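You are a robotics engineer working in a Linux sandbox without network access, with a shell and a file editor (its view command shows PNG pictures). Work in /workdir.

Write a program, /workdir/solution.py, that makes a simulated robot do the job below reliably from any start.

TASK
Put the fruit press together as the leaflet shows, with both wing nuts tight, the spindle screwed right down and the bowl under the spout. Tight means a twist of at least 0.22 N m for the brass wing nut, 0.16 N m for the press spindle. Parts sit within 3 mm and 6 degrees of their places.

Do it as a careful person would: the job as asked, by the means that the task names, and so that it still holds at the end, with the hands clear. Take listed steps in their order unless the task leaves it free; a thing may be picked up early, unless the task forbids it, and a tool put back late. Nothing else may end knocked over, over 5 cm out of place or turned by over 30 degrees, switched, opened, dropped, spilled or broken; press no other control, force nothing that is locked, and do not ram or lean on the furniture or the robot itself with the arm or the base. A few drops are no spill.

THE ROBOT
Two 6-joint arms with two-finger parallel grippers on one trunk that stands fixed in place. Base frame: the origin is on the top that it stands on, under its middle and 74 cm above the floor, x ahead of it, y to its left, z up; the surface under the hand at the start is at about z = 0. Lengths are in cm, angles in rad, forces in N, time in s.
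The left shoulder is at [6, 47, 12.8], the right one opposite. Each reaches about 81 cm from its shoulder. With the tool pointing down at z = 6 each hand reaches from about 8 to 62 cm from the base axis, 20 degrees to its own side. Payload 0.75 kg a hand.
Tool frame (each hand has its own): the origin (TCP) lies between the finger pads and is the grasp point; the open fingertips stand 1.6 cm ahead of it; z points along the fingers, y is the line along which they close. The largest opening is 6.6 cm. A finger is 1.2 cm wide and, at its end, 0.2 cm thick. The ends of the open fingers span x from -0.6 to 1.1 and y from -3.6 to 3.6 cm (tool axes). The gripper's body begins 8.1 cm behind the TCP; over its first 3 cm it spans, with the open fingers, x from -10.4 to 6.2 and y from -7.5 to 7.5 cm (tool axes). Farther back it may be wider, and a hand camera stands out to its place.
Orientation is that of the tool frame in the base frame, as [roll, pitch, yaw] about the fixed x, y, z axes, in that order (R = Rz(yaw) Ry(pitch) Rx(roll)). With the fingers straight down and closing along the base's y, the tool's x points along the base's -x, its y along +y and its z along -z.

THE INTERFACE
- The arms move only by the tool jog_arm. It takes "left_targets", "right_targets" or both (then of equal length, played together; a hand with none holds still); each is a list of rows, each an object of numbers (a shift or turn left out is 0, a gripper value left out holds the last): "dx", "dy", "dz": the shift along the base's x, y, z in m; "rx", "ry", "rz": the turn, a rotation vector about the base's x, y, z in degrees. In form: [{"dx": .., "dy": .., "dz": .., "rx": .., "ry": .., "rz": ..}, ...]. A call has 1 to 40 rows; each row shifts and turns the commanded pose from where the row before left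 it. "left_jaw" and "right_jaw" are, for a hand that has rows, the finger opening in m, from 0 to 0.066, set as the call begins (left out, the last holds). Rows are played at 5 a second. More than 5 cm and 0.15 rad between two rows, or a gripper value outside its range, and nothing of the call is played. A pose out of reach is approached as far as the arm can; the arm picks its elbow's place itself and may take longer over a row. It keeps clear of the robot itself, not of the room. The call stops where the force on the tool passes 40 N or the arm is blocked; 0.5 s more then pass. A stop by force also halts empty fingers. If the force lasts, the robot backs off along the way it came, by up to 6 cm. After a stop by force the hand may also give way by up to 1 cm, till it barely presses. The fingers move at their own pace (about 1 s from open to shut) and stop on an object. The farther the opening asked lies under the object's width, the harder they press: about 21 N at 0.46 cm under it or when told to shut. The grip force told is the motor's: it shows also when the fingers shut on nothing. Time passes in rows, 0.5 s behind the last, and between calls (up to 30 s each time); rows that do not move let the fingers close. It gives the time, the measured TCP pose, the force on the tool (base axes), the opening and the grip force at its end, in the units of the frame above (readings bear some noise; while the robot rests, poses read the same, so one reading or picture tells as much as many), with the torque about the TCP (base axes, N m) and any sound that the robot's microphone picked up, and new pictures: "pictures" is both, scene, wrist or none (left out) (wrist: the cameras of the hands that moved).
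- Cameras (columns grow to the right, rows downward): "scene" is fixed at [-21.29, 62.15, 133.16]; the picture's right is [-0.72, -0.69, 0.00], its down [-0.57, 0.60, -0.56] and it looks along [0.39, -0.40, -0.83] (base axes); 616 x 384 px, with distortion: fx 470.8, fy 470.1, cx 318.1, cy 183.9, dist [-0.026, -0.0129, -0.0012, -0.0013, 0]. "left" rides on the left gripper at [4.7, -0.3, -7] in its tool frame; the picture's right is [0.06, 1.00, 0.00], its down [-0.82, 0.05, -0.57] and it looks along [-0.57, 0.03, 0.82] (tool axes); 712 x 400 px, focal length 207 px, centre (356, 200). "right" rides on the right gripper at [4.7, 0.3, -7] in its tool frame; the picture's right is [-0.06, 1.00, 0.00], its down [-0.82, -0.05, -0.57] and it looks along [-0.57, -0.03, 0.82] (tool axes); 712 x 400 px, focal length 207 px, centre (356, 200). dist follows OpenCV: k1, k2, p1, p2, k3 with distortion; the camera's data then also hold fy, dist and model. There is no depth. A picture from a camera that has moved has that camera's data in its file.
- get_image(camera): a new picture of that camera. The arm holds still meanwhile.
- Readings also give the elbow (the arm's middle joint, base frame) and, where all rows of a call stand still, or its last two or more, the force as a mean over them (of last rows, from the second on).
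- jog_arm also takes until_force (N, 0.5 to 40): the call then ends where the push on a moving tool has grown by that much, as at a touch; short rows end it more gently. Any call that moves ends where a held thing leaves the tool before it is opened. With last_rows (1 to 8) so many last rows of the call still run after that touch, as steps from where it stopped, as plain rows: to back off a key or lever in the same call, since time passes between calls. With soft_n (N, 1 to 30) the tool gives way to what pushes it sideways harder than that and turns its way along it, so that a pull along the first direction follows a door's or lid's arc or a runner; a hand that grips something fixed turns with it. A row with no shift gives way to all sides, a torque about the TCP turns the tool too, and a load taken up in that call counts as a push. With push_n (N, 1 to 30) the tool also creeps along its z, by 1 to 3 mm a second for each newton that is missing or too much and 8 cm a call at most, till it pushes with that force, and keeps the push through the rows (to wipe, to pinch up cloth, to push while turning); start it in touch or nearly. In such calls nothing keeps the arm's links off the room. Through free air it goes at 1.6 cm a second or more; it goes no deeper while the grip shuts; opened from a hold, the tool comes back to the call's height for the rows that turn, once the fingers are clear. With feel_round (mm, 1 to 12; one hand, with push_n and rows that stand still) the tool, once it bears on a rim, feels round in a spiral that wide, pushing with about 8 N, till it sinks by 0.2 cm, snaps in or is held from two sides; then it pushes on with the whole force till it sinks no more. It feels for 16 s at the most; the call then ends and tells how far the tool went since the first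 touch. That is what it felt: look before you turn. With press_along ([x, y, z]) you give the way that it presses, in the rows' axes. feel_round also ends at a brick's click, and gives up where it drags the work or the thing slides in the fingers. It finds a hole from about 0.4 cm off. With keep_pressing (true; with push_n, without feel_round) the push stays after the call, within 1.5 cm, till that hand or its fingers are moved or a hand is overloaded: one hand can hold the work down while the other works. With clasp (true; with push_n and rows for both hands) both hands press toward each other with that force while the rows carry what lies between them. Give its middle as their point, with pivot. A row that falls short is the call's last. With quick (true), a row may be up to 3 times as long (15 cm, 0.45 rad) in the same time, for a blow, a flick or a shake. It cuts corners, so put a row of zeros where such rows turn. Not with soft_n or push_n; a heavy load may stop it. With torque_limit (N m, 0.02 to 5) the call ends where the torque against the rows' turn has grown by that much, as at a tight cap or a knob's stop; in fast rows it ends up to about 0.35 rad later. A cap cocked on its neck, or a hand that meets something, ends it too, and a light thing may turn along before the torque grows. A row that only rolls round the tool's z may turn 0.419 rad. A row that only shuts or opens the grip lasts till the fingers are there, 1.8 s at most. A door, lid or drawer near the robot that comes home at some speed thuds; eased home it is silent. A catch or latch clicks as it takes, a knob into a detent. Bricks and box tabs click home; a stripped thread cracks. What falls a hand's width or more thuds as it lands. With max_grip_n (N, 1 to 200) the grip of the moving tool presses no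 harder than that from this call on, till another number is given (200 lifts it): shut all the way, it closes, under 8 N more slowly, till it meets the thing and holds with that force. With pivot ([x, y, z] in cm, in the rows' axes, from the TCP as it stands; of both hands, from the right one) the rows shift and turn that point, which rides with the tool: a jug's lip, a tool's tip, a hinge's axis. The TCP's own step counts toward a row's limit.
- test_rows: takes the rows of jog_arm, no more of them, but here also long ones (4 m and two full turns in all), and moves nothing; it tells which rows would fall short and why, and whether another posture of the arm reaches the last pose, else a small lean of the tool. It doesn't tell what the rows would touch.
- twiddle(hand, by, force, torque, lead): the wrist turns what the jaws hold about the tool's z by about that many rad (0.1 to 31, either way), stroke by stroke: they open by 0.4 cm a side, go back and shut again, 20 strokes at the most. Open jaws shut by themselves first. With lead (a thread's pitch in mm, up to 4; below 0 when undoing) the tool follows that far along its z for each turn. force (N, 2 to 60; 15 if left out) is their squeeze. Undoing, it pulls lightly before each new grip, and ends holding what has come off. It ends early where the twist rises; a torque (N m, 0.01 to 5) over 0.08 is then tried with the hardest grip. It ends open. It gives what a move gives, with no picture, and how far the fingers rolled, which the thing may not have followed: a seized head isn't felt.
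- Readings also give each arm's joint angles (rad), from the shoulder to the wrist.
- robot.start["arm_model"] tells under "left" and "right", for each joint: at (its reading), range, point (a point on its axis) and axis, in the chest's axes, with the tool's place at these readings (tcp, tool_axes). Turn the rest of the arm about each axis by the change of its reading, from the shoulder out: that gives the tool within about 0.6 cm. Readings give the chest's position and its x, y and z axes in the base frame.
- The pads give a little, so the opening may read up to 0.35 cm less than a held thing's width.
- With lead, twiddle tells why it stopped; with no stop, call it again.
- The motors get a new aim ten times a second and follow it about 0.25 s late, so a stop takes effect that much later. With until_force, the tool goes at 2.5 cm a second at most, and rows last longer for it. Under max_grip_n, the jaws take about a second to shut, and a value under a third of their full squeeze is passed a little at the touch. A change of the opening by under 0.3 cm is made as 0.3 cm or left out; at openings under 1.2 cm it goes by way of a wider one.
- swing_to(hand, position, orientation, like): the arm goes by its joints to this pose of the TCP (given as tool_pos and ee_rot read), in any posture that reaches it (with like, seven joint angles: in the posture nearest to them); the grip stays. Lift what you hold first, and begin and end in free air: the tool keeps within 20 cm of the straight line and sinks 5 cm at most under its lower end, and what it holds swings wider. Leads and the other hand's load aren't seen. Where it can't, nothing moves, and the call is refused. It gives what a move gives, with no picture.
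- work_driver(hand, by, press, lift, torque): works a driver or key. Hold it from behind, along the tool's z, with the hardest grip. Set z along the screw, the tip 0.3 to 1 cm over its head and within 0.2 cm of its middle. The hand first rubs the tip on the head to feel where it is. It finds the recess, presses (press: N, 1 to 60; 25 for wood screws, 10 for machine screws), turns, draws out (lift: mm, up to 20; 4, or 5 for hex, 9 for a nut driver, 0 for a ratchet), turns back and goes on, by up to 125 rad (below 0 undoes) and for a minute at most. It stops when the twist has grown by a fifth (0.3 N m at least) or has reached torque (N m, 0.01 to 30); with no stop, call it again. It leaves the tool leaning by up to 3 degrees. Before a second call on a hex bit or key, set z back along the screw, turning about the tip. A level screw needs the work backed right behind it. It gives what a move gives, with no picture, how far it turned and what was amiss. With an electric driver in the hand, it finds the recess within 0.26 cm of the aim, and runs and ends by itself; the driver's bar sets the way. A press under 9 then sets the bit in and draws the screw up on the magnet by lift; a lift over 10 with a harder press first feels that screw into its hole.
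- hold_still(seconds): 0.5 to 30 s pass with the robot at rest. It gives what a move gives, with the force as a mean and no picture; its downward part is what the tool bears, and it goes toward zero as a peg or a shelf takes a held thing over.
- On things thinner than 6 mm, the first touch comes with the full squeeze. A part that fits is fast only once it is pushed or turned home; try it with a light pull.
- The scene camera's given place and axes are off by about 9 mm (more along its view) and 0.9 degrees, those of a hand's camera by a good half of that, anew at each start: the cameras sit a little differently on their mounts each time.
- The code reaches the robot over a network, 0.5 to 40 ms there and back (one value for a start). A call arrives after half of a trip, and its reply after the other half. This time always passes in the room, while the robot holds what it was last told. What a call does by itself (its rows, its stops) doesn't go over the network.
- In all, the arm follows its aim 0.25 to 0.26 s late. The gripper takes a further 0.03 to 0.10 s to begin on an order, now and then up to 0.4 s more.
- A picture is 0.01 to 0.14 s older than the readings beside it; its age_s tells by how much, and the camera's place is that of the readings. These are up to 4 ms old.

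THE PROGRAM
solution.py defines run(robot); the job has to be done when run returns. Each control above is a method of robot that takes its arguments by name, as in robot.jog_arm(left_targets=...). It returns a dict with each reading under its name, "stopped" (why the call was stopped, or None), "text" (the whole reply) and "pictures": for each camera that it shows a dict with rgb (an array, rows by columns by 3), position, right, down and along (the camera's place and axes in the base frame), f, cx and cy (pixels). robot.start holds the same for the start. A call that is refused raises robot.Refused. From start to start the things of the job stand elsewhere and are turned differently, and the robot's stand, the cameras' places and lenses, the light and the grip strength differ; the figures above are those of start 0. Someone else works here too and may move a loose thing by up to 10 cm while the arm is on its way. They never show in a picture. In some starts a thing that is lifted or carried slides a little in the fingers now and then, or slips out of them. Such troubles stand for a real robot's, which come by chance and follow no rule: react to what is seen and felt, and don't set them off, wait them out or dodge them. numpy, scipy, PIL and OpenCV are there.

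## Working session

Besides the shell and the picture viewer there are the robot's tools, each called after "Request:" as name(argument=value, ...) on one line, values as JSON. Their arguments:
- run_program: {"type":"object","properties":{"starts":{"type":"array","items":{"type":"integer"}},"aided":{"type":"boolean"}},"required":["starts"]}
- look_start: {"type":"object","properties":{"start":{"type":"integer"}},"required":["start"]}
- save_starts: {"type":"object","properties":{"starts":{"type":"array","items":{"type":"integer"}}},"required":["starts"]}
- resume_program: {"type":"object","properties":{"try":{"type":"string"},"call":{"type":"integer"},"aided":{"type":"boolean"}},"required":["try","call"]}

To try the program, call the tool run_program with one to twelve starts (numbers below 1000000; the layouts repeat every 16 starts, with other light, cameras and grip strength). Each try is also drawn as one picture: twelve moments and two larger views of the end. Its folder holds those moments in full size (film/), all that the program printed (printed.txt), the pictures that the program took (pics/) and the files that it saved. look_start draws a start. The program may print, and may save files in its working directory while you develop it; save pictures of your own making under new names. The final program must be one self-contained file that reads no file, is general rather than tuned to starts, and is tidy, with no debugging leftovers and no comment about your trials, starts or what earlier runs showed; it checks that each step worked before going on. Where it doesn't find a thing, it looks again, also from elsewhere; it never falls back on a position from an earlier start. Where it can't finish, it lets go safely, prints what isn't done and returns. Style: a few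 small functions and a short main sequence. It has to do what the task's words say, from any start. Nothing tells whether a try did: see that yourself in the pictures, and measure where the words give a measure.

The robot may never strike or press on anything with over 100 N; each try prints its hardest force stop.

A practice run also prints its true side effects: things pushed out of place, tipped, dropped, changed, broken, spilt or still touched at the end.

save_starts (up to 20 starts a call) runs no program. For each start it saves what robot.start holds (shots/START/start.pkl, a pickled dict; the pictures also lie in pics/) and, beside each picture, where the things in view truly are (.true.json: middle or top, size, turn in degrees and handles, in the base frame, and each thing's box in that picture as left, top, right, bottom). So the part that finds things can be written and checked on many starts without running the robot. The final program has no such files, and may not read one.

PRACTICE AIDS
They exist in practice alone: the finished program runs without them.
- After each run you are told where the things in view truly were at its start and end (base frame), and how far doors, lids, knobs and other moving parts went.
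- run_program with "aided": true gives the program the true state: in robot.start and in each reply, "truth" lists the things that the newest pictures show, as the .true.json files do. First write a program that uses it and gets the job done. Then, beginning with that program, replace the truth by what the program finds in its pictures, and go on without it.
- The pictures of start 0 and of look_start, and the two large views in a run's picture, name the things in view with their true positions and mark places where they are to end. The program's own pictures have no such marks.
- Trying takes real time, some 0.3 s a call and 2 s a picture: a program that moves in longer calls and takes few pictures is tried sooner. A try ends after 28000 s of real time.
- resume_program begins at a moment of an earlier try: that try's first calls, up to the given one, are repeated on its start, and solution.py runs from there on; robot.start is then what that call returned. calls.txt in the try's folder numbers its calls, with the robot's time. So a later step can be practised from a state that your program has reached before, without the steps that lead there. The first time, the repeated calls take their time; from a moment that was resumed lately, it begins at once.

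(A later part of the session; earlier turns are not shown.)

```bash
cd /workdir; ls; wc -l dev/*.py | tail -60; cat solution.py
```

```text
built_ctx12_a.py
built_ctx13_a.py
dev
dev_ctx10
dev_ctx11
dev_ctx12
dev_ctx13
dev_ctx6
dev_ctx8
dev_ctx9
pics
runs
shots
solution.py
solution_explore1.py
start0
v
vz.py
     9 dev/q13.py
    14 dev/q14.py
    15 dev/q2.py
     7 dev/q3.py
    14 dev/q4.py
     7 dev/q5.py
     7 dev/q6.py
    18 dev/q7.py
    13 dev/q8.py
    13 dev/q9.py
    44 dev/r1.py
    12 dev/rec.py
    20 dev/rep.py
    34 dev/replay.py
    18 dev/s1.py
     8 dev/sh.py
   301 dev/sight.py
    20 dev/t1.py
    10 dev/t10.py
    16 dev/t11.py
    18 dev/t2.py
     7 dev/t3.py
    18 dev/t4.py
    15 dev/t5.py
    11 dev/t6.py
    29 dev/t7.py
    20 dev/t8.py
     9 dev/t9.py
    11 dev/tx.py
     8 dev/u1.py
    27 dev/u2.py
    22 dev/u3.py
    19 dev/u4.py
    16 dev/u5.py
    15 dev/u6.py
    16 dev/u7.py
    21 dev/u8.py
    22 dev/u9.py
    19 dev/v1.py
    15 dev/v2.py
    18 dev/v3.py
    13 dev/v4.py
    19 dev/v5.py
    13 dev/v6.py
    11 dev/v7.py
    10 dev/v8.py
     6 dev/v9.py
    26 dev/vw.py
    11 dev/w1.py
    17 dev/w10.py
    21 dev/w11.py
    10 dev/w2.py
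    14 dev/w3.py
    23 dev/w4.py
    11 dev/w5.py
    11 dev/w6.py
    22 dev/w7.py
    17 dev/w8.py
     9 dev/w9.py
  3813 total
import sys; sys.path.insert(0,'/workdir/dev')
from exp import run
```

```bash
cd /workdir; cat dev/job.py
```

```text
from hands import *

# ---------------------------------------------------------------- the job

ENTRY = dict(grid=1.4, plate=0, block=0, stave=1.4, hoop=1.4, beam=2.75, nut=0.6, spindle=0.45, bowl=0)
SHORT = dict(hoop=0.8)
HOPELESS = 32
LOOSE = dict(grid=0.15, plate=0.2, block=0.2, bowl=0.2)  # how far off they may lie, as nothing holds them
PECKS = ((0, 0), (0, 0), (0.12, 0), (-0.12, 0), (0, 0.1), (0, -0.1), (0.24, 0), (-0.24, 0),
         (0.12, 0.1), (-0.12, -0.1), (0.12, -0.1), (-0.12, 0.1), (0.36, 0), (-0.36, 0))
Thread = namedtuple('Thread', 'seat pitch hub fork depth play torque')
THREADS = dict(nut=Thread(17.86, 0.125, 0.92, 0.9, 0.55, 45, 0.22), spindle=Thread(14.2, 0.8, 1.1, 6.2, 1.1, 32, 0.16))


def caught(arm):
    """Start the held part in its thread with a small turn; a light pull tells whether it has taken."""
    arm.slide(at(z=-0.4) @ arm.tool, 0.3)
    arm.slide(at(z=-0.1) @ arm.tool @ arm.grasp @ at(yaw=-6) @ inv(arm.grasp), 0.5)
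    start = arm.tool[2, 3]
    for pulls in range(1, 9):
        stopped = arm.tug(0.6)
        note('caught', arm.tool[2, 3] - start, arm.force)  # dev
        if arm.tool[2, 3] - start > 0.35:
            return False
        if stopped or arm.force[2] < -10:
            break
    if not stopped:
        arm.tug(0.6 - 0.6 * pulls)
    note('eased', arm.tool[2, 3] - start, arm.force)  # dev
    return True


def seat(bench, arm, goal):
    """Put the held part in its place on the press, pecking round about for a place that holds it closely."""
    kind = arm.held.kind
    entry, short = ENTRY[kind], SHORT.get(kind, 0)
    above = at(-2.8, 0, 0.6) @ goal if kind == 'bowl' else at(z=max(LIFT[kind], entry + 1)) @ goal
    heights = [entry - 0.6] * (entry - short > 1) + [short or -0.15] * (1 + (kind == 'spindle'))
    bench.travel(arm, bench.press.T @ above @ inv(arm.grasp))
    bench.hover(arm, bench.sight(bench.inspect(arm)) @ above, 1)
    bench.sight(bench.inspect(arm))
    seen = bench.consensus(arm, goal)
    for k, peck in enumerate([(0, 0)] * 5 if kind in LOOSE else PECKS):
        T = seen @ pose(put(at(yaw=yaw_of(goal @ inv(arm.grasp))), (*peck, 0))) @ goal
        bench.hover(arm, at(z=(0 if kind in LOOSE and k else entry) + 0.35) @ T)
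        if bench.lower(arm, T, (0.15, 0.1) if kind in LOOSE else heights, 0.5 if kind == 'nut' else 0.35):
            off = np.linalg.norm((arm.tool @ arm.grasp - T)[:2, 3])
            if off < 0.1 + 0.03 * k if kind in LOOSE else kind not in THREADS or caught(arm):
                return bench.release(arm, arm.width + 0.7 if short else None)
        bench.check(arm.slide(at(z=0.6) @ arm.tool, 0.4))
        bench.inspect(arm)
    raise Mishap(f'the {kind} does not go in')


def seat_beam(bench, arm, goal):
    """Thread the beam on the studs. It hides them, so the press is sighted from both sides first."""
    above, offsets = at(z=LIFT['beam']) @ goal, []
    for x in (-5, 5):
        T = bench.press.T @ at(x) @ above @ inv(arm.grasp)
        if reachable(arm.solve(T)):
            bench.travel(arm, T)
            offsets.append(step_of(inv(bench.press.T) @ bench.sight(bench.inspect(arm))))
    seen = bench.press.T @ nudge(np.mean(offsets or [np.zeros(6)], 0))
    for x, y in PECKS:
        T = seen @ goal @ at(x, y)
        bench.hover(arm, at(z=ENTRY['beam'] + 0.8) @ T, 2)
        bench.inspect(arm)
        bench.hover(arm, at(z=ENTRY['beam'] + 0.45) @ T)
        bench.lower(arm, T, [ENTRY['beam'] - 0.5])
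        for swing in (0.8, 1.6, 2.4, 0):
            bench.inspect(arm, SLID_GRASP)
            holes = put(arm.held.T, [(POST, 0, 0), (-POST, 0, 0)])
            depth = STUD_TOP - put(inv(seen), holes)[:, 2]
            note('depth', depth, arm.force)  # dev
            if depth.min() > 0.25:
                for height in (1.4, 0.6, -0.1):
                    bench.lower(arm, seen @ goal, [height])
                    bench.inspect(arm, SLID_GRASP)
                return bench.release(arm)
            if np.ptp(depth) < 0.4 or not swing:
                break
            stud = pose(holes[depth.argmax()])
            way = np.array([at(z=-down, yaw=side * swing) for down, side in ((0.05, 1), (0.15, -1), (0.2, 0))])
            bench.check(arm.sweep(arm.solve(stud @ way @ inv(stud) @ arm.tool), 0.08))
        bench.check(arm.slide(at(z=LIFT['beam'] + 1) @ T @ inv(arm.grasp), 0.4))
    raise Mishap('the beam does not go on')


def nearest_seat(bench, thing, place):
    return min((bench.press.T @ T for T in place), key=lambda T: abs(step_of(inv(T) @ thing.T)[5]))


def sits(bench, thing, place):
    """Whether a part is well within the play that its place allows; a screwed one may be down to its seat."""
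    goal = Thing(thing.kind, nearest_seat(bench, thing, place))
    off, turned = thing.middle - goal.middle, step_of(inv(goal.T) @ thing.T)[3:]
    askew = np.linalg.norm(turned[:2] if len(place) > 8 else turned)
    sunk = place[0][2, 3] - THREADS[thing.kind].seat if thing.kind in THREADS else 0
    aside, lean = (LOOSE[thing.kind], 0.09) if thing.kind in LOOSE else (0.7, 0.15)
    return np.hypot(*off[:2]) < aside and -0.3 - sunk < off[2] < 0.3 and askew < lean


def look_into_basket(bench, hoop):
    """How far the hoop lies off the middle, and the way to the stave that leans in most, if any does."""
    views, leaning = bench.overlook(hoop.middle), {}
    hoop.T, _ = fit(views, hoop.shape, hoop.T, (0.4, 0.4, 0.2, 0.02, 0.02, 0.05), bench.bodies(hoop))
    for stave in bench.all('stave'):
        foot = (inv(bench.press.T) @ stave.T)[:2, 3]
        upright = bench.press.T @ at(*foot, FLOOR, np.degrees(np.arctan2(*foot[::-1])))
        T, _ = best_fit(views, stave.shape, [upright @ turn('y', -lean) for lean in (0, 3.5, 6.5)],
                        (0.1, 0.1, 0.05, 0.01, 0.03, 0.01), bench.bodies(stave), (5, 3, 3))
        note('lean', foot, np.degrees(step_of(inv(upright) @ T)[4]), put(inv(upright) @ T, (0, 0, 8))[0], truth(stave, bench.press))  # dev
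        leaning[put(inv(upright) @ T, (0, 0, 8))[0]] = unit(foot)
    note('basket', 0.5, (inv(bench.press.T) @ hoop.T)[:3, 3], len(views), truth(hoop, bench.press))  # dev
    return (inv(bench.press.T) @ hoop.T)[:2, 3], leaning[min(leaning)] if min(leaning) < -0.42 else None


def pinch(bench, arm, grip, goal):
    """Pinch the hoop to a stave, which brings both to where they belong."""
    bench.travel(arm, bench.press.T @ goal @ grip.T @ at(z=-BACK), jaw=grip.opening)
    T = bench.sight(arm.look()) @ goal @ grip.T
    arm.settle(T @ at(z=0.2 - BACK), within=0.1)
    bench.check(arm.slide(T @ at(z=-0.4), 0.6))
    arm.settle(T, tries=3)
    arm.play([], hold=5, jaw=0)
    note('pinched', change(T, arm.tool), arm.width, arm.force)  # dev
    arm.play([], hold=5, jaw=grip.opening)
    bench.check(arm.slide(T @ at(z=-BACK), 0.7))


def centre(bench, hoop, goal):
    """The hoop has play and drags the staves along: bring it to the middle, and them upright."""
    ways = unit(np.array([put(goal @ grip.T, PAD)[:2] for grip in PINCHES]))
    costs = np.vstack([effort(bench.room(hoop), arm, 2, [bench.press.T @ goal], PINCHES) for arm in bench.arms])
    costs += [grip.cost for grip in PINCHES]
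    for _ in range(8):
        off, leaning = look_into_basket(bench, hoop)
        if np.hypot(*off) < 0.18 and leaning is None:
            return
        aptness = abs(ways @ unit(off)) if leaning is None else 2 * ways @ leaning
        i, j = np.unravel_index((costs - 20 * aptness).argmin(), costs.shape)
        note('CENTRE', off, leaning, bench.arms[i].name, ways[j], costs[i, j])  # dev
        pinch(bench, bench.arms[i], PINCHES[j], goal)
        costs[i, ways @ ways[j] > 0.9] += 2
    print('The hoop and the staves may not stand quite true.')


def plan(bench, thing, place, shunned=(), relays=True):
    """The cost, arm, grip and goal of a part's next move, and whether that goal is on the press."""
    room, kind = bench.room(thing), thing.kind
    if kind in FALLS and thing.T[2, 2] < 0.7:
        return plan_righting(bench, room, thing, shunned)
    goals, stops = [bench.press.T @ at(z=SHORT.get(kind, 0)) @ T for T in place], []
    cost, arm, grip, k = hops(room, bench.arms, thing, GRIPS[kind], goals, stops, shunned)
    if cost > 8 and relays:
        rest, period, _ = RESTS[kind][0]
        stops = stopovers(room, thing.shape, rest, range(0, max(period, 15), 15))
        cost, arm, grip, k = hops(room, bench.arms, thing, GRIPS[kind], goals, stops, shunned)
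    return cost, arm, grip, [*place, *stops][k], k < len(place)


def plan_righting(bench, room, thing, shunned):
    """The next move toward standing a fallen part up on the table."""
    likes = [thing.T @ at(yaw=yaw) for yaw in range(0, 360, RESTS[thing.kind][0][1])]
    fall, thing.T = max(itertools.product(FALLS[thing.kind], likes), key=lambda way: way[0].rest[2, :3] @ way[1][2, :3])
    goals, stops = (stopovers(room, thing.shape, rest, range(0, 360, 15)) for rest in (fall.righted, fall.rest))
    cost, arm, grip, k = hops(room, bench.arms, thing, fall.grips, goals, stops, shunned)
    return cost, arm, grip, [*goals, *stops][k], False


def move(bench, thing, place, shunned):
    """Take a part one move on: to its place, or to the table where one grip can't do it."""
    cost, arm, grip, goal, last = plan(bench, thing, place, shunned)
    note('PLAN', thing.kind, cost, arm.name, grip.width, 'tilt', round(np.degrees(np.arccos(-(thing.T @ grip.T)[2, 2]))), goal[:3, 3], 'up%.1f' % goal[2, 2], last)  # dev
    if cost > HOPELESS:
        bench.shove(thing)
        return shunned.clear()
    shunned.append((arm, grip))
    bench.take(arm, thing, grip)
    if last:
        (seat_beam if thing.kind == 'beam' else seat)(bench, arm, goal)
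        bench.measure(arm, thing, [inv(bench.press.T) @ thing.T, goal])
    else:
        bench.set_down(arm, goal)
    shunned.pop()
    if last and not sits(bench, thing, place):
        note('MISHAP', 'not in place')  # dev
        bench.relocate(thing)


def install(bench, kind, place):
    """Bring a part to its place and screw it down if it has a thread, anew after a mishap."""
    thing = min((t for t in bench.all(kind) if not t.placed), key=lambda t: plan(bench, t, place, relays=False)[0])
    shunned = []
    for _ in range(14):
        try:
            if not sits(bench, thing, place):
                move(bench, thing, place, shunned)
            if sits(bench, thing, place):
                if kind in THREADS:
                    keep(bench, kind + '_in%d' % sum(t.placed for t in bench.all(kind)))  # dev
                    screw(bench, thing, place[0])
                elif kind == 'hoop':
                    centre(bench, thing, place[0])
                elif kind not in LOOSE:
                    thing.T = nearest_seat(bench, thing, place)
                thing.placed = True
                return
        except Mishap as mishap:
            note('MISHAP', mishap, truth(thing))  # dev
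            slipped, before = any(arm.held and not arm.holds for arm in bench.arms), thing.middle
            bench.recover(thing)
            if slipped or isinstance(mishap, Gone) and np.linalg.norm(thing.middle - before) > 1:
                del shunned[-1:]
    raise Mishap(f'the {kind} could not be put in its place')


def hardest_first(bench, kind):
    """The places of a kind, those first that are the hardest to get at once the others are filled."""
    def cost(place):
        filled = [(SHAPES[kind], bench.press.T @ other[0]) for other in PLACES[kind] if other is not place]
        room = Room([thing.body for thing in bench.things if thing.kind != kind] + filled, bench.extent)
        return min((effort(room, arm, LIFT[kind], [bench.press.T @ T for T in place], GRIPS[kind])
                    + [grip.cost for grip in GRIPS[kind]]).min() for arm in bench.arms)

    return sorted(PLACES[kind], key=cost, reverse=True) if len(PLACES[kind]) > 1 else PLACES[kind]


def fork(arm, thing):
    """The tool pose, as upright as the reach allows, with the open fingers astride a screwed part, and its tilt."""
    thread = THREADS[thing.kind]
    away = np.degrees(np.arctan2(*(thing.T[:3, 3] - arm.shoulder)[1::-1]))
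    for tilt in range(0, 36, 2):
        rise = max(0, 1.4 * np.sin(np.radians(tilt)) + thread.depth - thread.fork + 0.35)
        centre = pose(put(thing.T, (0, 0, thread.fork + rise))) @ turn('z', away) @ turn('y', -tilt)
        tools = np.array([centre @ turn('z', yaw_of(thing.T) - away + flip) @ DOWN @ at(z=thread.depth - 1.54)
                          for flip in (0, 180)])
        q, back = arm.solve(tools), arm.solve(tools @ at(z=-BACK))
        if span(q).max() < REACH - 1 and span(back).max() < REACH - 0.3 and back[:, 4].max() < HIGH[4] - 0.04:
            return tools[np.where(q[:, 5] > LOW[5], q[:, 5], 9).argmin()], tilt
    return None, np.inf


def unhook(arm, T, opening):
    """Draw the fork back from T; where the part holds on to it, turn back farther and try again."""
    for k, back in enumerate((0.3, 0.8, 0.8)):
        arm.sweep([arm.q - [0, 0, 0, 0, 0, back]], jaw=opening + 1 + k)
        for height in (BACK / 2, BACK):
            depth = put(inv(T), arm.tool[:3, 3])[2]
            if not arm.reach(arm.tool @ at(z=-max(height + depth, 0.3)), 1) and arm.force @ T[:3, 2] > 7:
                note('MISHAP', 'fork stuck', change(T, arm.tool), arm.force)  # dev
                break
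        else:
            return


def stroke(arm, thing, sink):
    """Set the fork on a screwed part and turn it on by up to half a turn, aiming lower by sink as it tends to climb.

    Returns whether the twist stopped it at once, and how far the fork climbed."""
    thread, (T, tilt) = THREADS[thing.kind], fork(arm, thing)
    opening = 2 * thread.hub + 0.3 + 1.7 * thread.depth * np.tan(np.radians(tilt))
    if abs(arm.solve(T) - arm.q)[5] > 0.3:
        arm.sweep([arm.solve(T @ at(z=-BACK))])
    arm.slide(T @ at(z=0.3 - BACK))
    arm.settle(T @ at(z=0.3 - BACK), within=0.15, tries=2)
    tight, climb = False, 0.0
    if arm.reach(T @ at(z=-1.2), 0.7) and arm.reach(T @ at(z=-0.2), 0.5):
        arm.settle(T, within=0.15, tries=2)
        arm.play([], hold=2, jaw=opening)
        start, end = arm.q, arm.solve(arm.tool @ at(z=sink))
        note('fork', tilt, change(T, arm.tool), np.degrees(start[5]), sink)  # dev
        end[5] = min(start[5] + np.radians(225), 2.85)
        stopped = arm.sweep([end], torque_limit=thread.torque + 0.12)
        turned = max(0, np.degrees(arm.q[5] - start[5]) - thread.play)
        note('turned', turned, change(T, arm.tool)[:3], arm.force, arm.link.reply[arm.name + '_ft_torque'], arm.width)  # dev
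        tight, climb = 'torque' in (stopped or '') and turned < 20, -put(inv(T), arm.tool[:3, 3])[2]
        thing.T = thing.T @ at(z=-thread.pitch * turned / 360, yaw=-turned)
    else: note('MISHAP', 'fork blocked', change(T, arm.tool), arm.force)  # dev
    unhook(arm, T, opening)
    return tight, climb


def screw(bench, thing, goal):
    """Turn a nut or the spindle down till, on its seat, the twist has stopped it at once twice running."""
    thread, stops, sink = THREADS[thing.kind], 0, 0.1
    arm = min(bench.arms, key=lambda arm: fork(arm, thing)[1])
    bench.travel(arm, fork(arm, thing)[0] @ at(z=-BACK), jaw=2 * thread.hub + 1.5)
    for _ in range(50):
        guesses = [inv(bench.press.T) @ thing.T @ at(yaw=yaw) for yaw in range(0, 180, 20)]
        found = bench.measure(arm, thing, guesses, (0.1, 0.1, 0.4, 0.01, 0.01, 0.3))
        thing.T = bench.press.T @ at(*goal[:2, 3], found[2, 3], yaw_of(found))
        if stops >= 2 and found[2, 3] < thread.seat + 0.25:
            return
        tight, climb = stroke(arm, thing, sink)
        stops, sink = (stops + 1) * tight, np.clip(sink + max(0.5 * (climb - 0.15), -0.12), 0, 0.5)
        arm.sweep([arm.solve(fork(arm, thing)[0] @ at(z=-BACK))])
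    raise Mishap(f'the {thing.kind} does not get tight')
```

```bash
cd /workdir; cat dev/hands.py; cat dev/main.py
```

```text
from plan import *
from dbg import *  # dev

# ---------------------------------------------------------------- the work bench: looking, taking, setting down

SURVEY = (((24, 53, 30), 15, 0), ((43, 52, 29), 0, 8), ((38, 30, 30), -25, 12), ((14, 28, 30), -50, 0),
          ((16, 8, 29), -10, 15), ((28, 12, 30), -55, 15), ((38, 20, 29), -85, 20))
SECOND_SURVEY = (((20, 16, 30), -30, 22), ((24, 26, 32), -65, 25), ((36, 8, 30), -35, 14), ((46, 28, 30), -10, 24),
                 ((42, 50, 30), 45, 20), ((22, 50, 32), 70, 20), ((12, 22, 32), -110, 0), ((30, 40, 34), -15, -8))
KINDS = ('staves', 'stand', 'grid', 'plate', 'block', 'hoop', 'beam', 'nut', 'nut', 'bowl', 'spindle')
PRESS_PLAY = (0.3, 0.3, 0.3, 0.008, 0.008, 0.008)
NEW_GRASP = np.array([0.1, 0.1, 0.15, 0.02, 0.012, 0.02])
SLID_GRASP = np.array([0.03, 0.03, 0.6, 0.02, 0.08, 0.02])
ANY_GRASP = np.array([0.5, 0.15, 0.5, 0.06, 0.1, 0.04])


class Bench:
    def __init__(self, robot):
        self.link = Link(robot)
        self.arms = [Arm(self.link, name) for name in ('left', 'right')]
        self.things, self.press, self.extent = [], None, None

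    def all(self, kind):
        return [thing for thing in self.things if thing.kind == kind]

    def others(self, *without):
        return [thing for thing in self.things if thing not in without and thing.kind not in ('mast', 'leaflet')]

    def bodies(self, *without):
        return [thing.body for thing in self.others(*without)]

    def room(self, *without):
        return Room([thing.body for thing in self.things if thing not in without], self.extent)

    def home(self, arm):
        return aimed((24, arm.side * 49, 30), 0)

    def tour(self, stops):
        """Pictures from high above everything, by one arm after the other."""
        views = []
        for arm in self.arms:
            arm.sweep([arm.solve(self.home(arm))], jaw=6.6)
        for arm in self.arms:
            for (x, y, z), yaw, tilt in stops:
                arm.sweep([arm.solve(aimed((x, arm.side * y, z), arm.side * yaw, tilt))], hold=2, pictures='wrist')
                views.append(arm.view())
            arm.sweep([arm.solve(self.home(arm))])
        return views

    def locate(self, views):
        """Learn the arms' errors and the places of things from views; returns what wasn't found."""
        for arm in self.arms:
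            fit_mount(arm, [view for view in views if view.arm is arm][:4])
        self.press = Thing('press', find_press(self.arms, views))
        self.things, missing = [self.press], list(KINDS)
        if self.press.T is None or calibrate(self.arms, views, self.things, (12, 8, 6, 4, 3)) < 0.45:
            return ['press']
        self.extent = table_extent(views)
        for _ in range(2):
            chart = Chart(views, (-4, self.extent[0, 1]), self.extent[1])
            for kind in list(missing):
                thing = find(kind, chart, self.things)
                if thing:
                    self.things.append(thing)
                    missing.remove(kind)
            calibrate(self.arms, views, self.things, (8, 5, 3, 3))
            if not missing:
                self.things.append(Thing('leaflet', find_leaflet(chart)))
                break
        return missing

    def survey(self):
        """Look over the table, a second time from elsewhere if something is missing."""
        views = self.tour(SURVEY)
        missing = self.locate(views) and self.locate(views + self.tour(SECOND_SURVEY))
        if missing:
            raise Mishap('not found: ' + ', '.join(missing))
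        rack = self.all('staves')[0]
        self.things.remove(rack)
        self.things += [Thing('rack', rack.T), Thing('mast', UPRIGHT)]
        self.things += [Thing('stave', rack.T @ slot) for slot in SLOTS]

    def overlook(self, p, spare=None):
        """Pictures of a point's surroundings from above, from as many sides as the arms reach.

        Those of the press are lined up with it."""
        views = []
        for arm in self.arms:
            away = np.degrees(np.arctan2(*(p - arm.shoulder)[1::-1]))
            for side in (-1, 1):
                poses = [aimed(put(at(*p[:2], 0, away), (-back, 8 * side, 28)), away - 20 * side, tilt)
                         for back, tilt in ((6, 0), (10, 12), (16, 25))]
                q = arm.solve(np.array(poses))
                good = reachable(q, 0.5) & (clearance(self.room(spare), arm, q, 6.6) > 1.5)
                if good.any():
                    self.travel(arm, poses[good.argmax()], spare, 6.6)
                    views.append(arm.look())
        for view in views if self.press.covers(p) else ():
            view.T = self.press.T @ inv(self.sight(view)) @ view.T
        return views

    def refit(self, thing, views):
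        """The pose of a thing that is still on the press, perhaps leaning, or back in its holder; else None."""
        middle, others = pose(thing.middle), self.bodies(thing)
        leaning = [middle @ at(yaw=yaw) @ turn('x', lean) @ at(yaw=-yaw) @ inv(middle) @ thing.T
                   for lean in (20, 40) for yaw in range(0, 360, 45)]
        cocked = [thing.origin @ at(z=abs(lean) / 25) @ turn('x', lean) for lean in (0, -10, 10, -22, 22)]
        for holder, guesses, play in [(self.press, [thing.T], PROPPED), (self.all('rack')[0], cocked, IN_SLOT),
                                      (self.all('stand')[0], [thing.origin], ROLLED), (self.press, leaning, PROPPED)]:
            if holder.covers(guesses[0][:3, 3]):
                T, support = best_fit(views, thing.shape, guesses, play, others)
                note('REFIT', thing.kind, len(guesses), support, evidence(views, thing.shape, T, others), change(thing.T, T), truth(thing))  # dev
                if support > 0.42 and believed(views, thing.kind, T, support, others):
                    return T
        return None

    def seek(self, thing, views, xs, ys):
        """The pose of a thing that lies anyhow on the table, the press's board or the rack, or None."""
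        falls, others = [fall.rest for fall in FALLS.get(thing.kind, ())], self.others(thing)
        for base in (None, self.press, *self.all('rack')):
            level = LEVELS[base.kind][0] if base else 0
            chart = Chart(views, xs, ys, 0.3, self.bodies(thing), level)
            found = find(thing.kind, chart, others, falls, others, base)
            if found:
                return found.T
        return None

    def trace(self, thing, views):
        """The pose of a thing that has come to rest at any slant near where it was last seen, or None."""
        views, others = nearest(views, thing.middle * (1, 1, 0.3), 8), self.bodies(thing)
        guesses = hunt(thing.shape, views, [other.body for other in self.things if other is not thing], thing.middle)
        T, support = max((fit(views, thing.shape, guess, PROPPED, others) for guess in guesses),
                         key=lambda found: found[1] + 0.2 * min(0, put(found[0], thing.shape.corners)[:, 2].min()))
        note('TRACE', len(views), support, evidence(views, thing.shape, T, others), Thing(thing.kind, T).middle, T[2, 2])  # dev
        if thing.kind in REVERSIBLE and T[2, 2] < 0:
            T = T @ at(z=2 * thing.shape.corners[:, 2].mean()) @ turn('x', 180)
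        return T if believed(views, thing.kind, T, support, others) else None

    def relocate(self, thing):
        """Look for a thing round where it was last seen, then all over the table."""
        views, (x, y, _) = self.overlook(thing.middle, thing), thing.middle
        T = self.refit(thing, views)
        if T is None:
            T = self.seek(thing, views, (x - 24, x + 24), (y - 24, y + 24))
        for stops in (SURVEY, SECOND_SURVEY):
            if T is None:
                self.go_home(thing)
                views += self.tour(stops)
                T = self.seek(thing, views, (-4, self.extent[0, 1]), self.extent[1])
        if T is None:
            T = self.trace(thing, views)
        if T is None:
            note('RELOCATE', thing.kind, 'LOST', truth(thing))  # dev
            raise Mishap(f'the {thing.kind} is lost')
        thing.T = T
        note('RELOCATE', thing.kind, thing.middle, 't%d' % np.degrees(np.arccos(T[2, 2])), truth(thing))  # dev
        for view in views[:4]: show(view, [thing.body], self.bodies(thing), tag='_%d' % views.index(view))  # dev

    def go_home(self, spare=None, but=None):
        for arm in self.arms:
            if arm is not but and np.linalg.norm((arm.tool - self.home(arm))[:3, 3]) > 6:
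                self.go(arm, self.home(arm), spare)

    def travel(self, arm, T, spare=None, jaw=None):
        """Bring the tool to T by a way that touches nothing (but spare), the other arm out of the way."""
        self.go_home(spare, arm)
        self.go(arm, T, spare, jaw)

    def allows(self, arm, q):
        """Whether the arm can take a posture, and has room for it though its part may have turned in the fingers."""
        turned = arm.held and np.linalg.norm(step_of(arm.grip.T @ arm.grasp)[3:]) > 0.15
        return reachable(q, -0.5) and not (turned and clearance(self.room(arm.held), arm, q[None], arm.width)[0] < 0)

    def go(self, arm, T, spare=None, jaw=None):
        load = put(arm.grasp, part_points(arm.held.shape)) if arm.held else None
        goal, room = arm.solve(T), self.room(arm.held, spare)
        for _ in range(3):
            legs = self.allows(arm, goal) and route(room, arm, goal, max(arm.width, jaw or 0), load)
            if not legs:
                raise Mishap('no free way')
            starts = [arm.q] + [q for q, _ in legs]
            path = [arm.spaced([a, b], np.clip(1.6 * gap, 0.7, 4)) for a, (b, gap) in zip(starts, legs)]
            note('travel', arm.name, [round(float(g), 1) for _, g in legs], sum(map(len, path)))  # dev
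            stopped = arm.play(np.vstack(path), jaw=jaw)
            if stopped != FELL_SHORT:
                break
            if span(arm.q) > REACH:
                arm.play([arm.q + [0, -0.2, 0.4, 0, -0.2, 0]])
        self.check(stopped)

    def check(self, stopped):
        if stopped:
            raise Mishap(stopped)

    def spot(self, arm, thing, seen=None):
        """Look at a thing from near by, where it may just have been seen, and correct its pose.

        Returns how it appears from here."""
        view, lean = arm.look(), 0.03 if thing.kind == 'spindle' or 0.05 < thing.T[2, 2] < 0.99 else 0.008
        guesses, reaches = ([thing.T], (16, 10, 6, 3, 3)) if seen is None else ([thing.T, seen], (8, 5, 3, 3))
        T, support = best_fit([view], thing.shape, guesses, (1, 1, 0.15, lean, lean, 0.2), self.bodies(thing), reaches)
        note('spot', thing.kind, support, change(thing.T, T))  # dev
        show(view, [(thing.shape, T)], self.bodies(thing))  # dev
        if support < 0.35:
            raise Gone(f'the {thing.kind} is not where it was')
        thing.T = on_table(thing.T, [*(T - thing.T)[:2, 3], step_of(T @ inv(thing.T))[5]])
        return T

    def take(self, arm, thing, grip):
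        """Grasp a thing and lift it clear."""
        starts = [thing.T @ grip.T @ at(z=-back) for back in (8, 6, 4, BACK)]
        q = arm.solve(np.array(starts))
        roomy = reachable(q) & (clearance(self.room(), arm, q, 6.6) > 0.8)
        self.travel(arm, starts[roomy.argmax() if roomy.any() else -1], jaw=6.6 if roomy.any() else grip.opening)
        seen = self.spot(arm, thing)
        self.check(arm.slide(seen @ grip.T @ at(z=-BACK), 1.2, jaw=grip.opening, hold=3))
        seen = self.spot(arm, thing, seen)
        T = at(z=max(0, ((thing.T - seen) @ grip.T)[2, 3]) - DEEPER.get(thing.kind, 0)) @ seen @ grip.T
        arm.settle(T @ at(z=0.2 - BACK), within=0.1)
        arrived = not arm.slide(T @ at(z=-0.4), 0.6) and arm.settle(T, within=0.1, tries=3) < 0.5
        note('at grasp', change(T, arm.tool), arm.force)  # dev
        if arm.force[2] > 8:
            arm.slide(at(z=0.15) @ arm.tool)
        if arrived:
            arm.play([], hold=1, jaw=0)
            arm.play([], hold=2)
        note('width', arm.width)  # dev
        if not -0.5 < arm.width - grip.width < 0.3:
            arm.play([], hold=4, jaw=grip.opening)
            arm.slide(T @ at(z=-BACK))
            raise Mishap(f'the fingers missed the {thing.kind}')
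        off = step_of(inv(arm.tool @ pose(PAD)) @ seen @ grip.T @ pose(PAD))
        arm.grasp = pose(PAD) @ nudge(off * [1, 0, 1, 0, 1, 0]) @ inv(grip.T @ pose(PAD))
        arm.held, arm.grip, thing.origin = thing, grip, thing.T
        self.check(arm.slide(at(z=headroom(self.room(thing), thing)) @ T, 0.6))
        self.inspect(arm, NEW_GRASP)

    def inspect(self, arm, play=NEW_GRASP / 5):
        """Look how the held thing sits in the fingers, where it may have slid; returns the view."""
        view, tool, thing = arm.look(), arm.tool, arm.held
        pads = tool @ pose(PAD) @ spin(1, np.arctan2(-tool[2, 0], -tool[2, 2]))

        def attempt(sigma, doubt, drop=0.0, pitch=0.0, yaw=0.0):
            guess = pads @ nudge([0, 0, drop, 0, pitch, yaw]) @ inv(pads) @ tool @ arm.grasp
            reaches = (14, 9, 5, 3, 3) if doubt else (6, 4, 3)
            T, support = fit([view], thing.shape, guess, sigma, self.bodies(thing), pads, reaches)
            return T, support - doubt

        fits = [attempt(play, 0), attempt(SLID_GRASP, 0.03), attempt(SLID_GRASP, 0.03, 0.7)]
        fits.append(attempt(ANY_GRASP, 0.1, 0.3))
        if max(support for _, support in fits) < 0.42:
            fits += [attempt(ANY_GRASP, 0.1, 0, *turned) for turned in itertools.product((-0.25, 0, 0.25), repeat=2)]
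        T, support = max(fits, key=lambda found: found[1])
        note('held' if T is fits[0][0] else 'SLID', np.array([f[1] for f in fits]), change(np.eye(4), inv(pads) @ T @ inv(tool @ arm.grasp) @ pads), hang(arm))  # dev
        show(view, [(thing.shape, T)], self.bodies(thing))  # dev
        if support < 0.25 or not arm.holds:
            raise Mishap(f'the {thing.kind} is not in the fingers as it should be')
        arm.grasp, thing.T = inv(tool) @ T, T
        return view

    def sight(self, view):
        """Where the press appears in a view, which shows the small errors of the arm's present posture."""
        T, support = fit([view], self.press.shape, self.press.T, PRESS_PLAY, self.bodies(self.press),
                         self.press.T @ at(z=10), (10, 6, 3, 3))
        note('press', support, change(self.press.T @ at(z=10), T @ at(z=10)))  # dev
        show(view, [(self.press.shape, T)] + [a.held.body for a in self.arms if a.held], self.bodies(self.press))  # dev
        view.arm.sightings.append(T if support > 0.3 else self.press.T)
        return view.arm.sightings[-1]

    def consensus(self, arm, place):
        """The pose of the press that an arm's last two sightings and all its earlier ones agree on, round a place."""
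        near = self.press.T @ pose(place[:3, 3])
        steps = [step_of(inv(near) @ T @ pose(place[:3, 3])) for T in arm.sightings]
        return near @ nudge(np.median([*steps[-2:], np.median(steps, 0)], 0)) @ pose(-place[:3, 3])

    def hover(self, arm, goal, tries=4):
        """Line the held thing up with a pose."""
        T, foot = goal @ inv(arm.grasp), arm.grasp[:3, 3]
        if not self.allows(arm, arm.solve(T)):
            raise Mishap('out of reach')
        if np.linalg.norm(put(arm.tool, foot) - put(T, foot)) > 0.3:
            self.check(arm.slide(T, 0.5))
        arm.settle(T, foot, tries=tries, lever=max(3, arm.held.shape.corners[:, 0].max()))
        note('hover', change(goal, arm.tool @ arm.grasp), truth(arm.held, self.press))  # dev

    def lower(self, arm, T, heights, lag=0.35):
        """Bring the held thing straight down to T by way of these heights over it; False if it sticks."""
        for height in heights:
            if (arm.tool @ arm.grasp - T)[2, 3] > height + 0.12:
                self.check(arm.slide(at(z=height) @ T @ inv(arm.grasp), 0.3))
            note('lower', height, change(T, arm.tool @ arm.grasp), arm.force, truth(arm.held, self.press))  # dev
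            if (arm.tool @ arm.grasp - T)[2, 3] > max(height, 0) + lag:
                return False
        return True

    def release(self, arm, opening=None):
        """Open the fingers and draw them back."""
        arm.held.T, arm.held = arm.tool @ arm.grasp, None
        arm.play([], hold=5, jaw=opening or arm.grip.opening)
        self.check(arm.slide(arm.tool @ at(z=-BACK), 0.7))

    def set_down(self, arm, T, look=True):
        """Put the held thing on the table. One that is let go leaning has to be found anew."""
        thing = arm.held
        self.travel(arm, at(z=2) @ T @ inv(arm.grasp))
        if look:
            self.inspect(arm)
        self.hover(arm, at(z=0.5 if look else 1.5) @ T, 1)
        self.lower(arm, T, [-0.1] if look else [0.9, 0.4, -0.1])
        self.release(arm)
        thing.T = T
        if 0.05 < abs(T[2, 2]) < 0.95:
            arm.slide(arm.tool @ at(z=-BACK), 0.7)
            self.relocate(thing)
        else:
            self.spot(arm, thing)

    def put_away(self, arm):
        """Put the held thing down where there is room; if need be where it came from, or turned as it hangs."""
        thing, room = arm.held, self.room(arm.held)
        proper, anyhow = (stopovers(room, thing.shape, rest, range(0, 360, 20))
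                          for rest in (RESTS[thing.kind][0][0], grounded(thing.shape, thing.T)))
        tips = put(inv(arm.grasp), finger_points(arm.grip.opening))
        stops = [at(z=max(0, 0.2 - put(T, tips)[:, 2].min())) @ T for T in (*proper, thing.origin, *anyhow)]
        cost = effort(room, arm, 2, stops, [arm.grip._replace(T=inv(arm.grasp))])[:, 0]
        cost += [np.linalg.norm((T @ inv(arm.grasp) - arm.tool)[:3]) / 20 for T in stops]
        cost += [0] * len(proper) + [5 + 10 * (0.05 < thing.origin[2, 2] < 0.97)] + [8] * len(anyhow)
        for k in cost.argsort()[:min(3, np.isfinite(cost).sum())]:
            try:
                note('AWAY', k, len(proper), cost[k], stops[k][:3, 3])  # dev
                return self.set_down(arm, stops[k], look=k == cost.argmin())
            except Mishap:
                if not (arm.held and arm.holds):
                    raise
        raise Mishap(f'there is no room for the {thing.kind}')

    def shove(self, thing):
        """Push a thing that can't be grasped where it lies into the open."""
        ways = shoves(self.room(), self.room(thing), self.arms, thing)
        _, arm, tools = min(ways, key=lambda way: way[0], default=(0, None, None))
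        if tools is None or self.press.covers(thing.middle) and thing.middle[2] > FLOOR:
            raise Mishap(f'the {thing.kind} is out of reach')
        note('SHOVE', arm.name, tools[1][:3, 3], tools[-1][:3, 3])  # dev
        self.travel(arm, tools[0], jaw=0)
        arm.settle(tools[0], within=0.1)
        if arm.reach(tools[1], 0.6):
            arm.slide(tools[-1], 0.6)
        self.check(arm.slide(at(z=4) @ arm.tool))
        self.relocate(thing)

    def recover(self, thing):
        """After a mishap: empty the hands and find the thing again."""
        for arm in self.arms:
            if arm.held:
                arm.play([], hold=3)
                thing.T = arm.tool @ arm.grasp
                if arm.holds:
                    try:
                        return self.put_away(arm)
                    except Mishap:
                        pass
                arm.held = None
                arm.slide(at(z=2) @ arm.tool)
        self.relocate(thing)

    def measure(self, arm, thing, guesses, play=(0.4, 0.4, 0.4, 0.06, 0.06, 0.1)):
        """Look at a thing on the press; its pose and the guesses at it are in the press's frame."""
        view = arm.look()
        seen = self.sight(view)
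        T, support = best_fit([view], thing.shape, seen @ np.array(guesses), play, self.bodies(thing), (12, 8, 5, 3, 3))
        note('measure', thing.kind, support, (inv(seen) @ T)[:3, 3], yaw_of(inv(seen) @ T), np.degrees(np.arccos(T[2, 2])), truth(thing, self.press))  # dev
        show(view, [(thing.shape, T), (self.press.shape, seen)], self.bodies(thing, self.press))  # dev
        if support < 0.3:
            raise Gone(f'the {thing.kind} is not where it was put')
        thing.T = self.press.T @ inv(seen) @ T
        return inv(seen) @ T
from job import *


def withdraw(bench):
    """Leave the hands empty and clear of the work."""
    for arm in bench.arms:
        try:
            if arm.held and arm.holds:
                bench.put_away(arm)
        except Mishap as mishap:
            print(f'The {arm.name} hand could not put its part away: {mishap}.')
    try:
        bench.go_home()
    except Mishap as mishap:
        print(f'The hands could not go home: {mishap}.')


def run(robot):
    bench, left = Bench(robot), list(PLACES)
    try:
        bench.survey()
        for kind in PLACES:
            for place in hardest_first(bench, kind):
                install(bench, kind, place)
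            left.remove(kind)
    except Exception as trouble:
        print(f'Stopped: {trouble}. Not done: {", ".join(left)}.')
    withdraw(bench)
```

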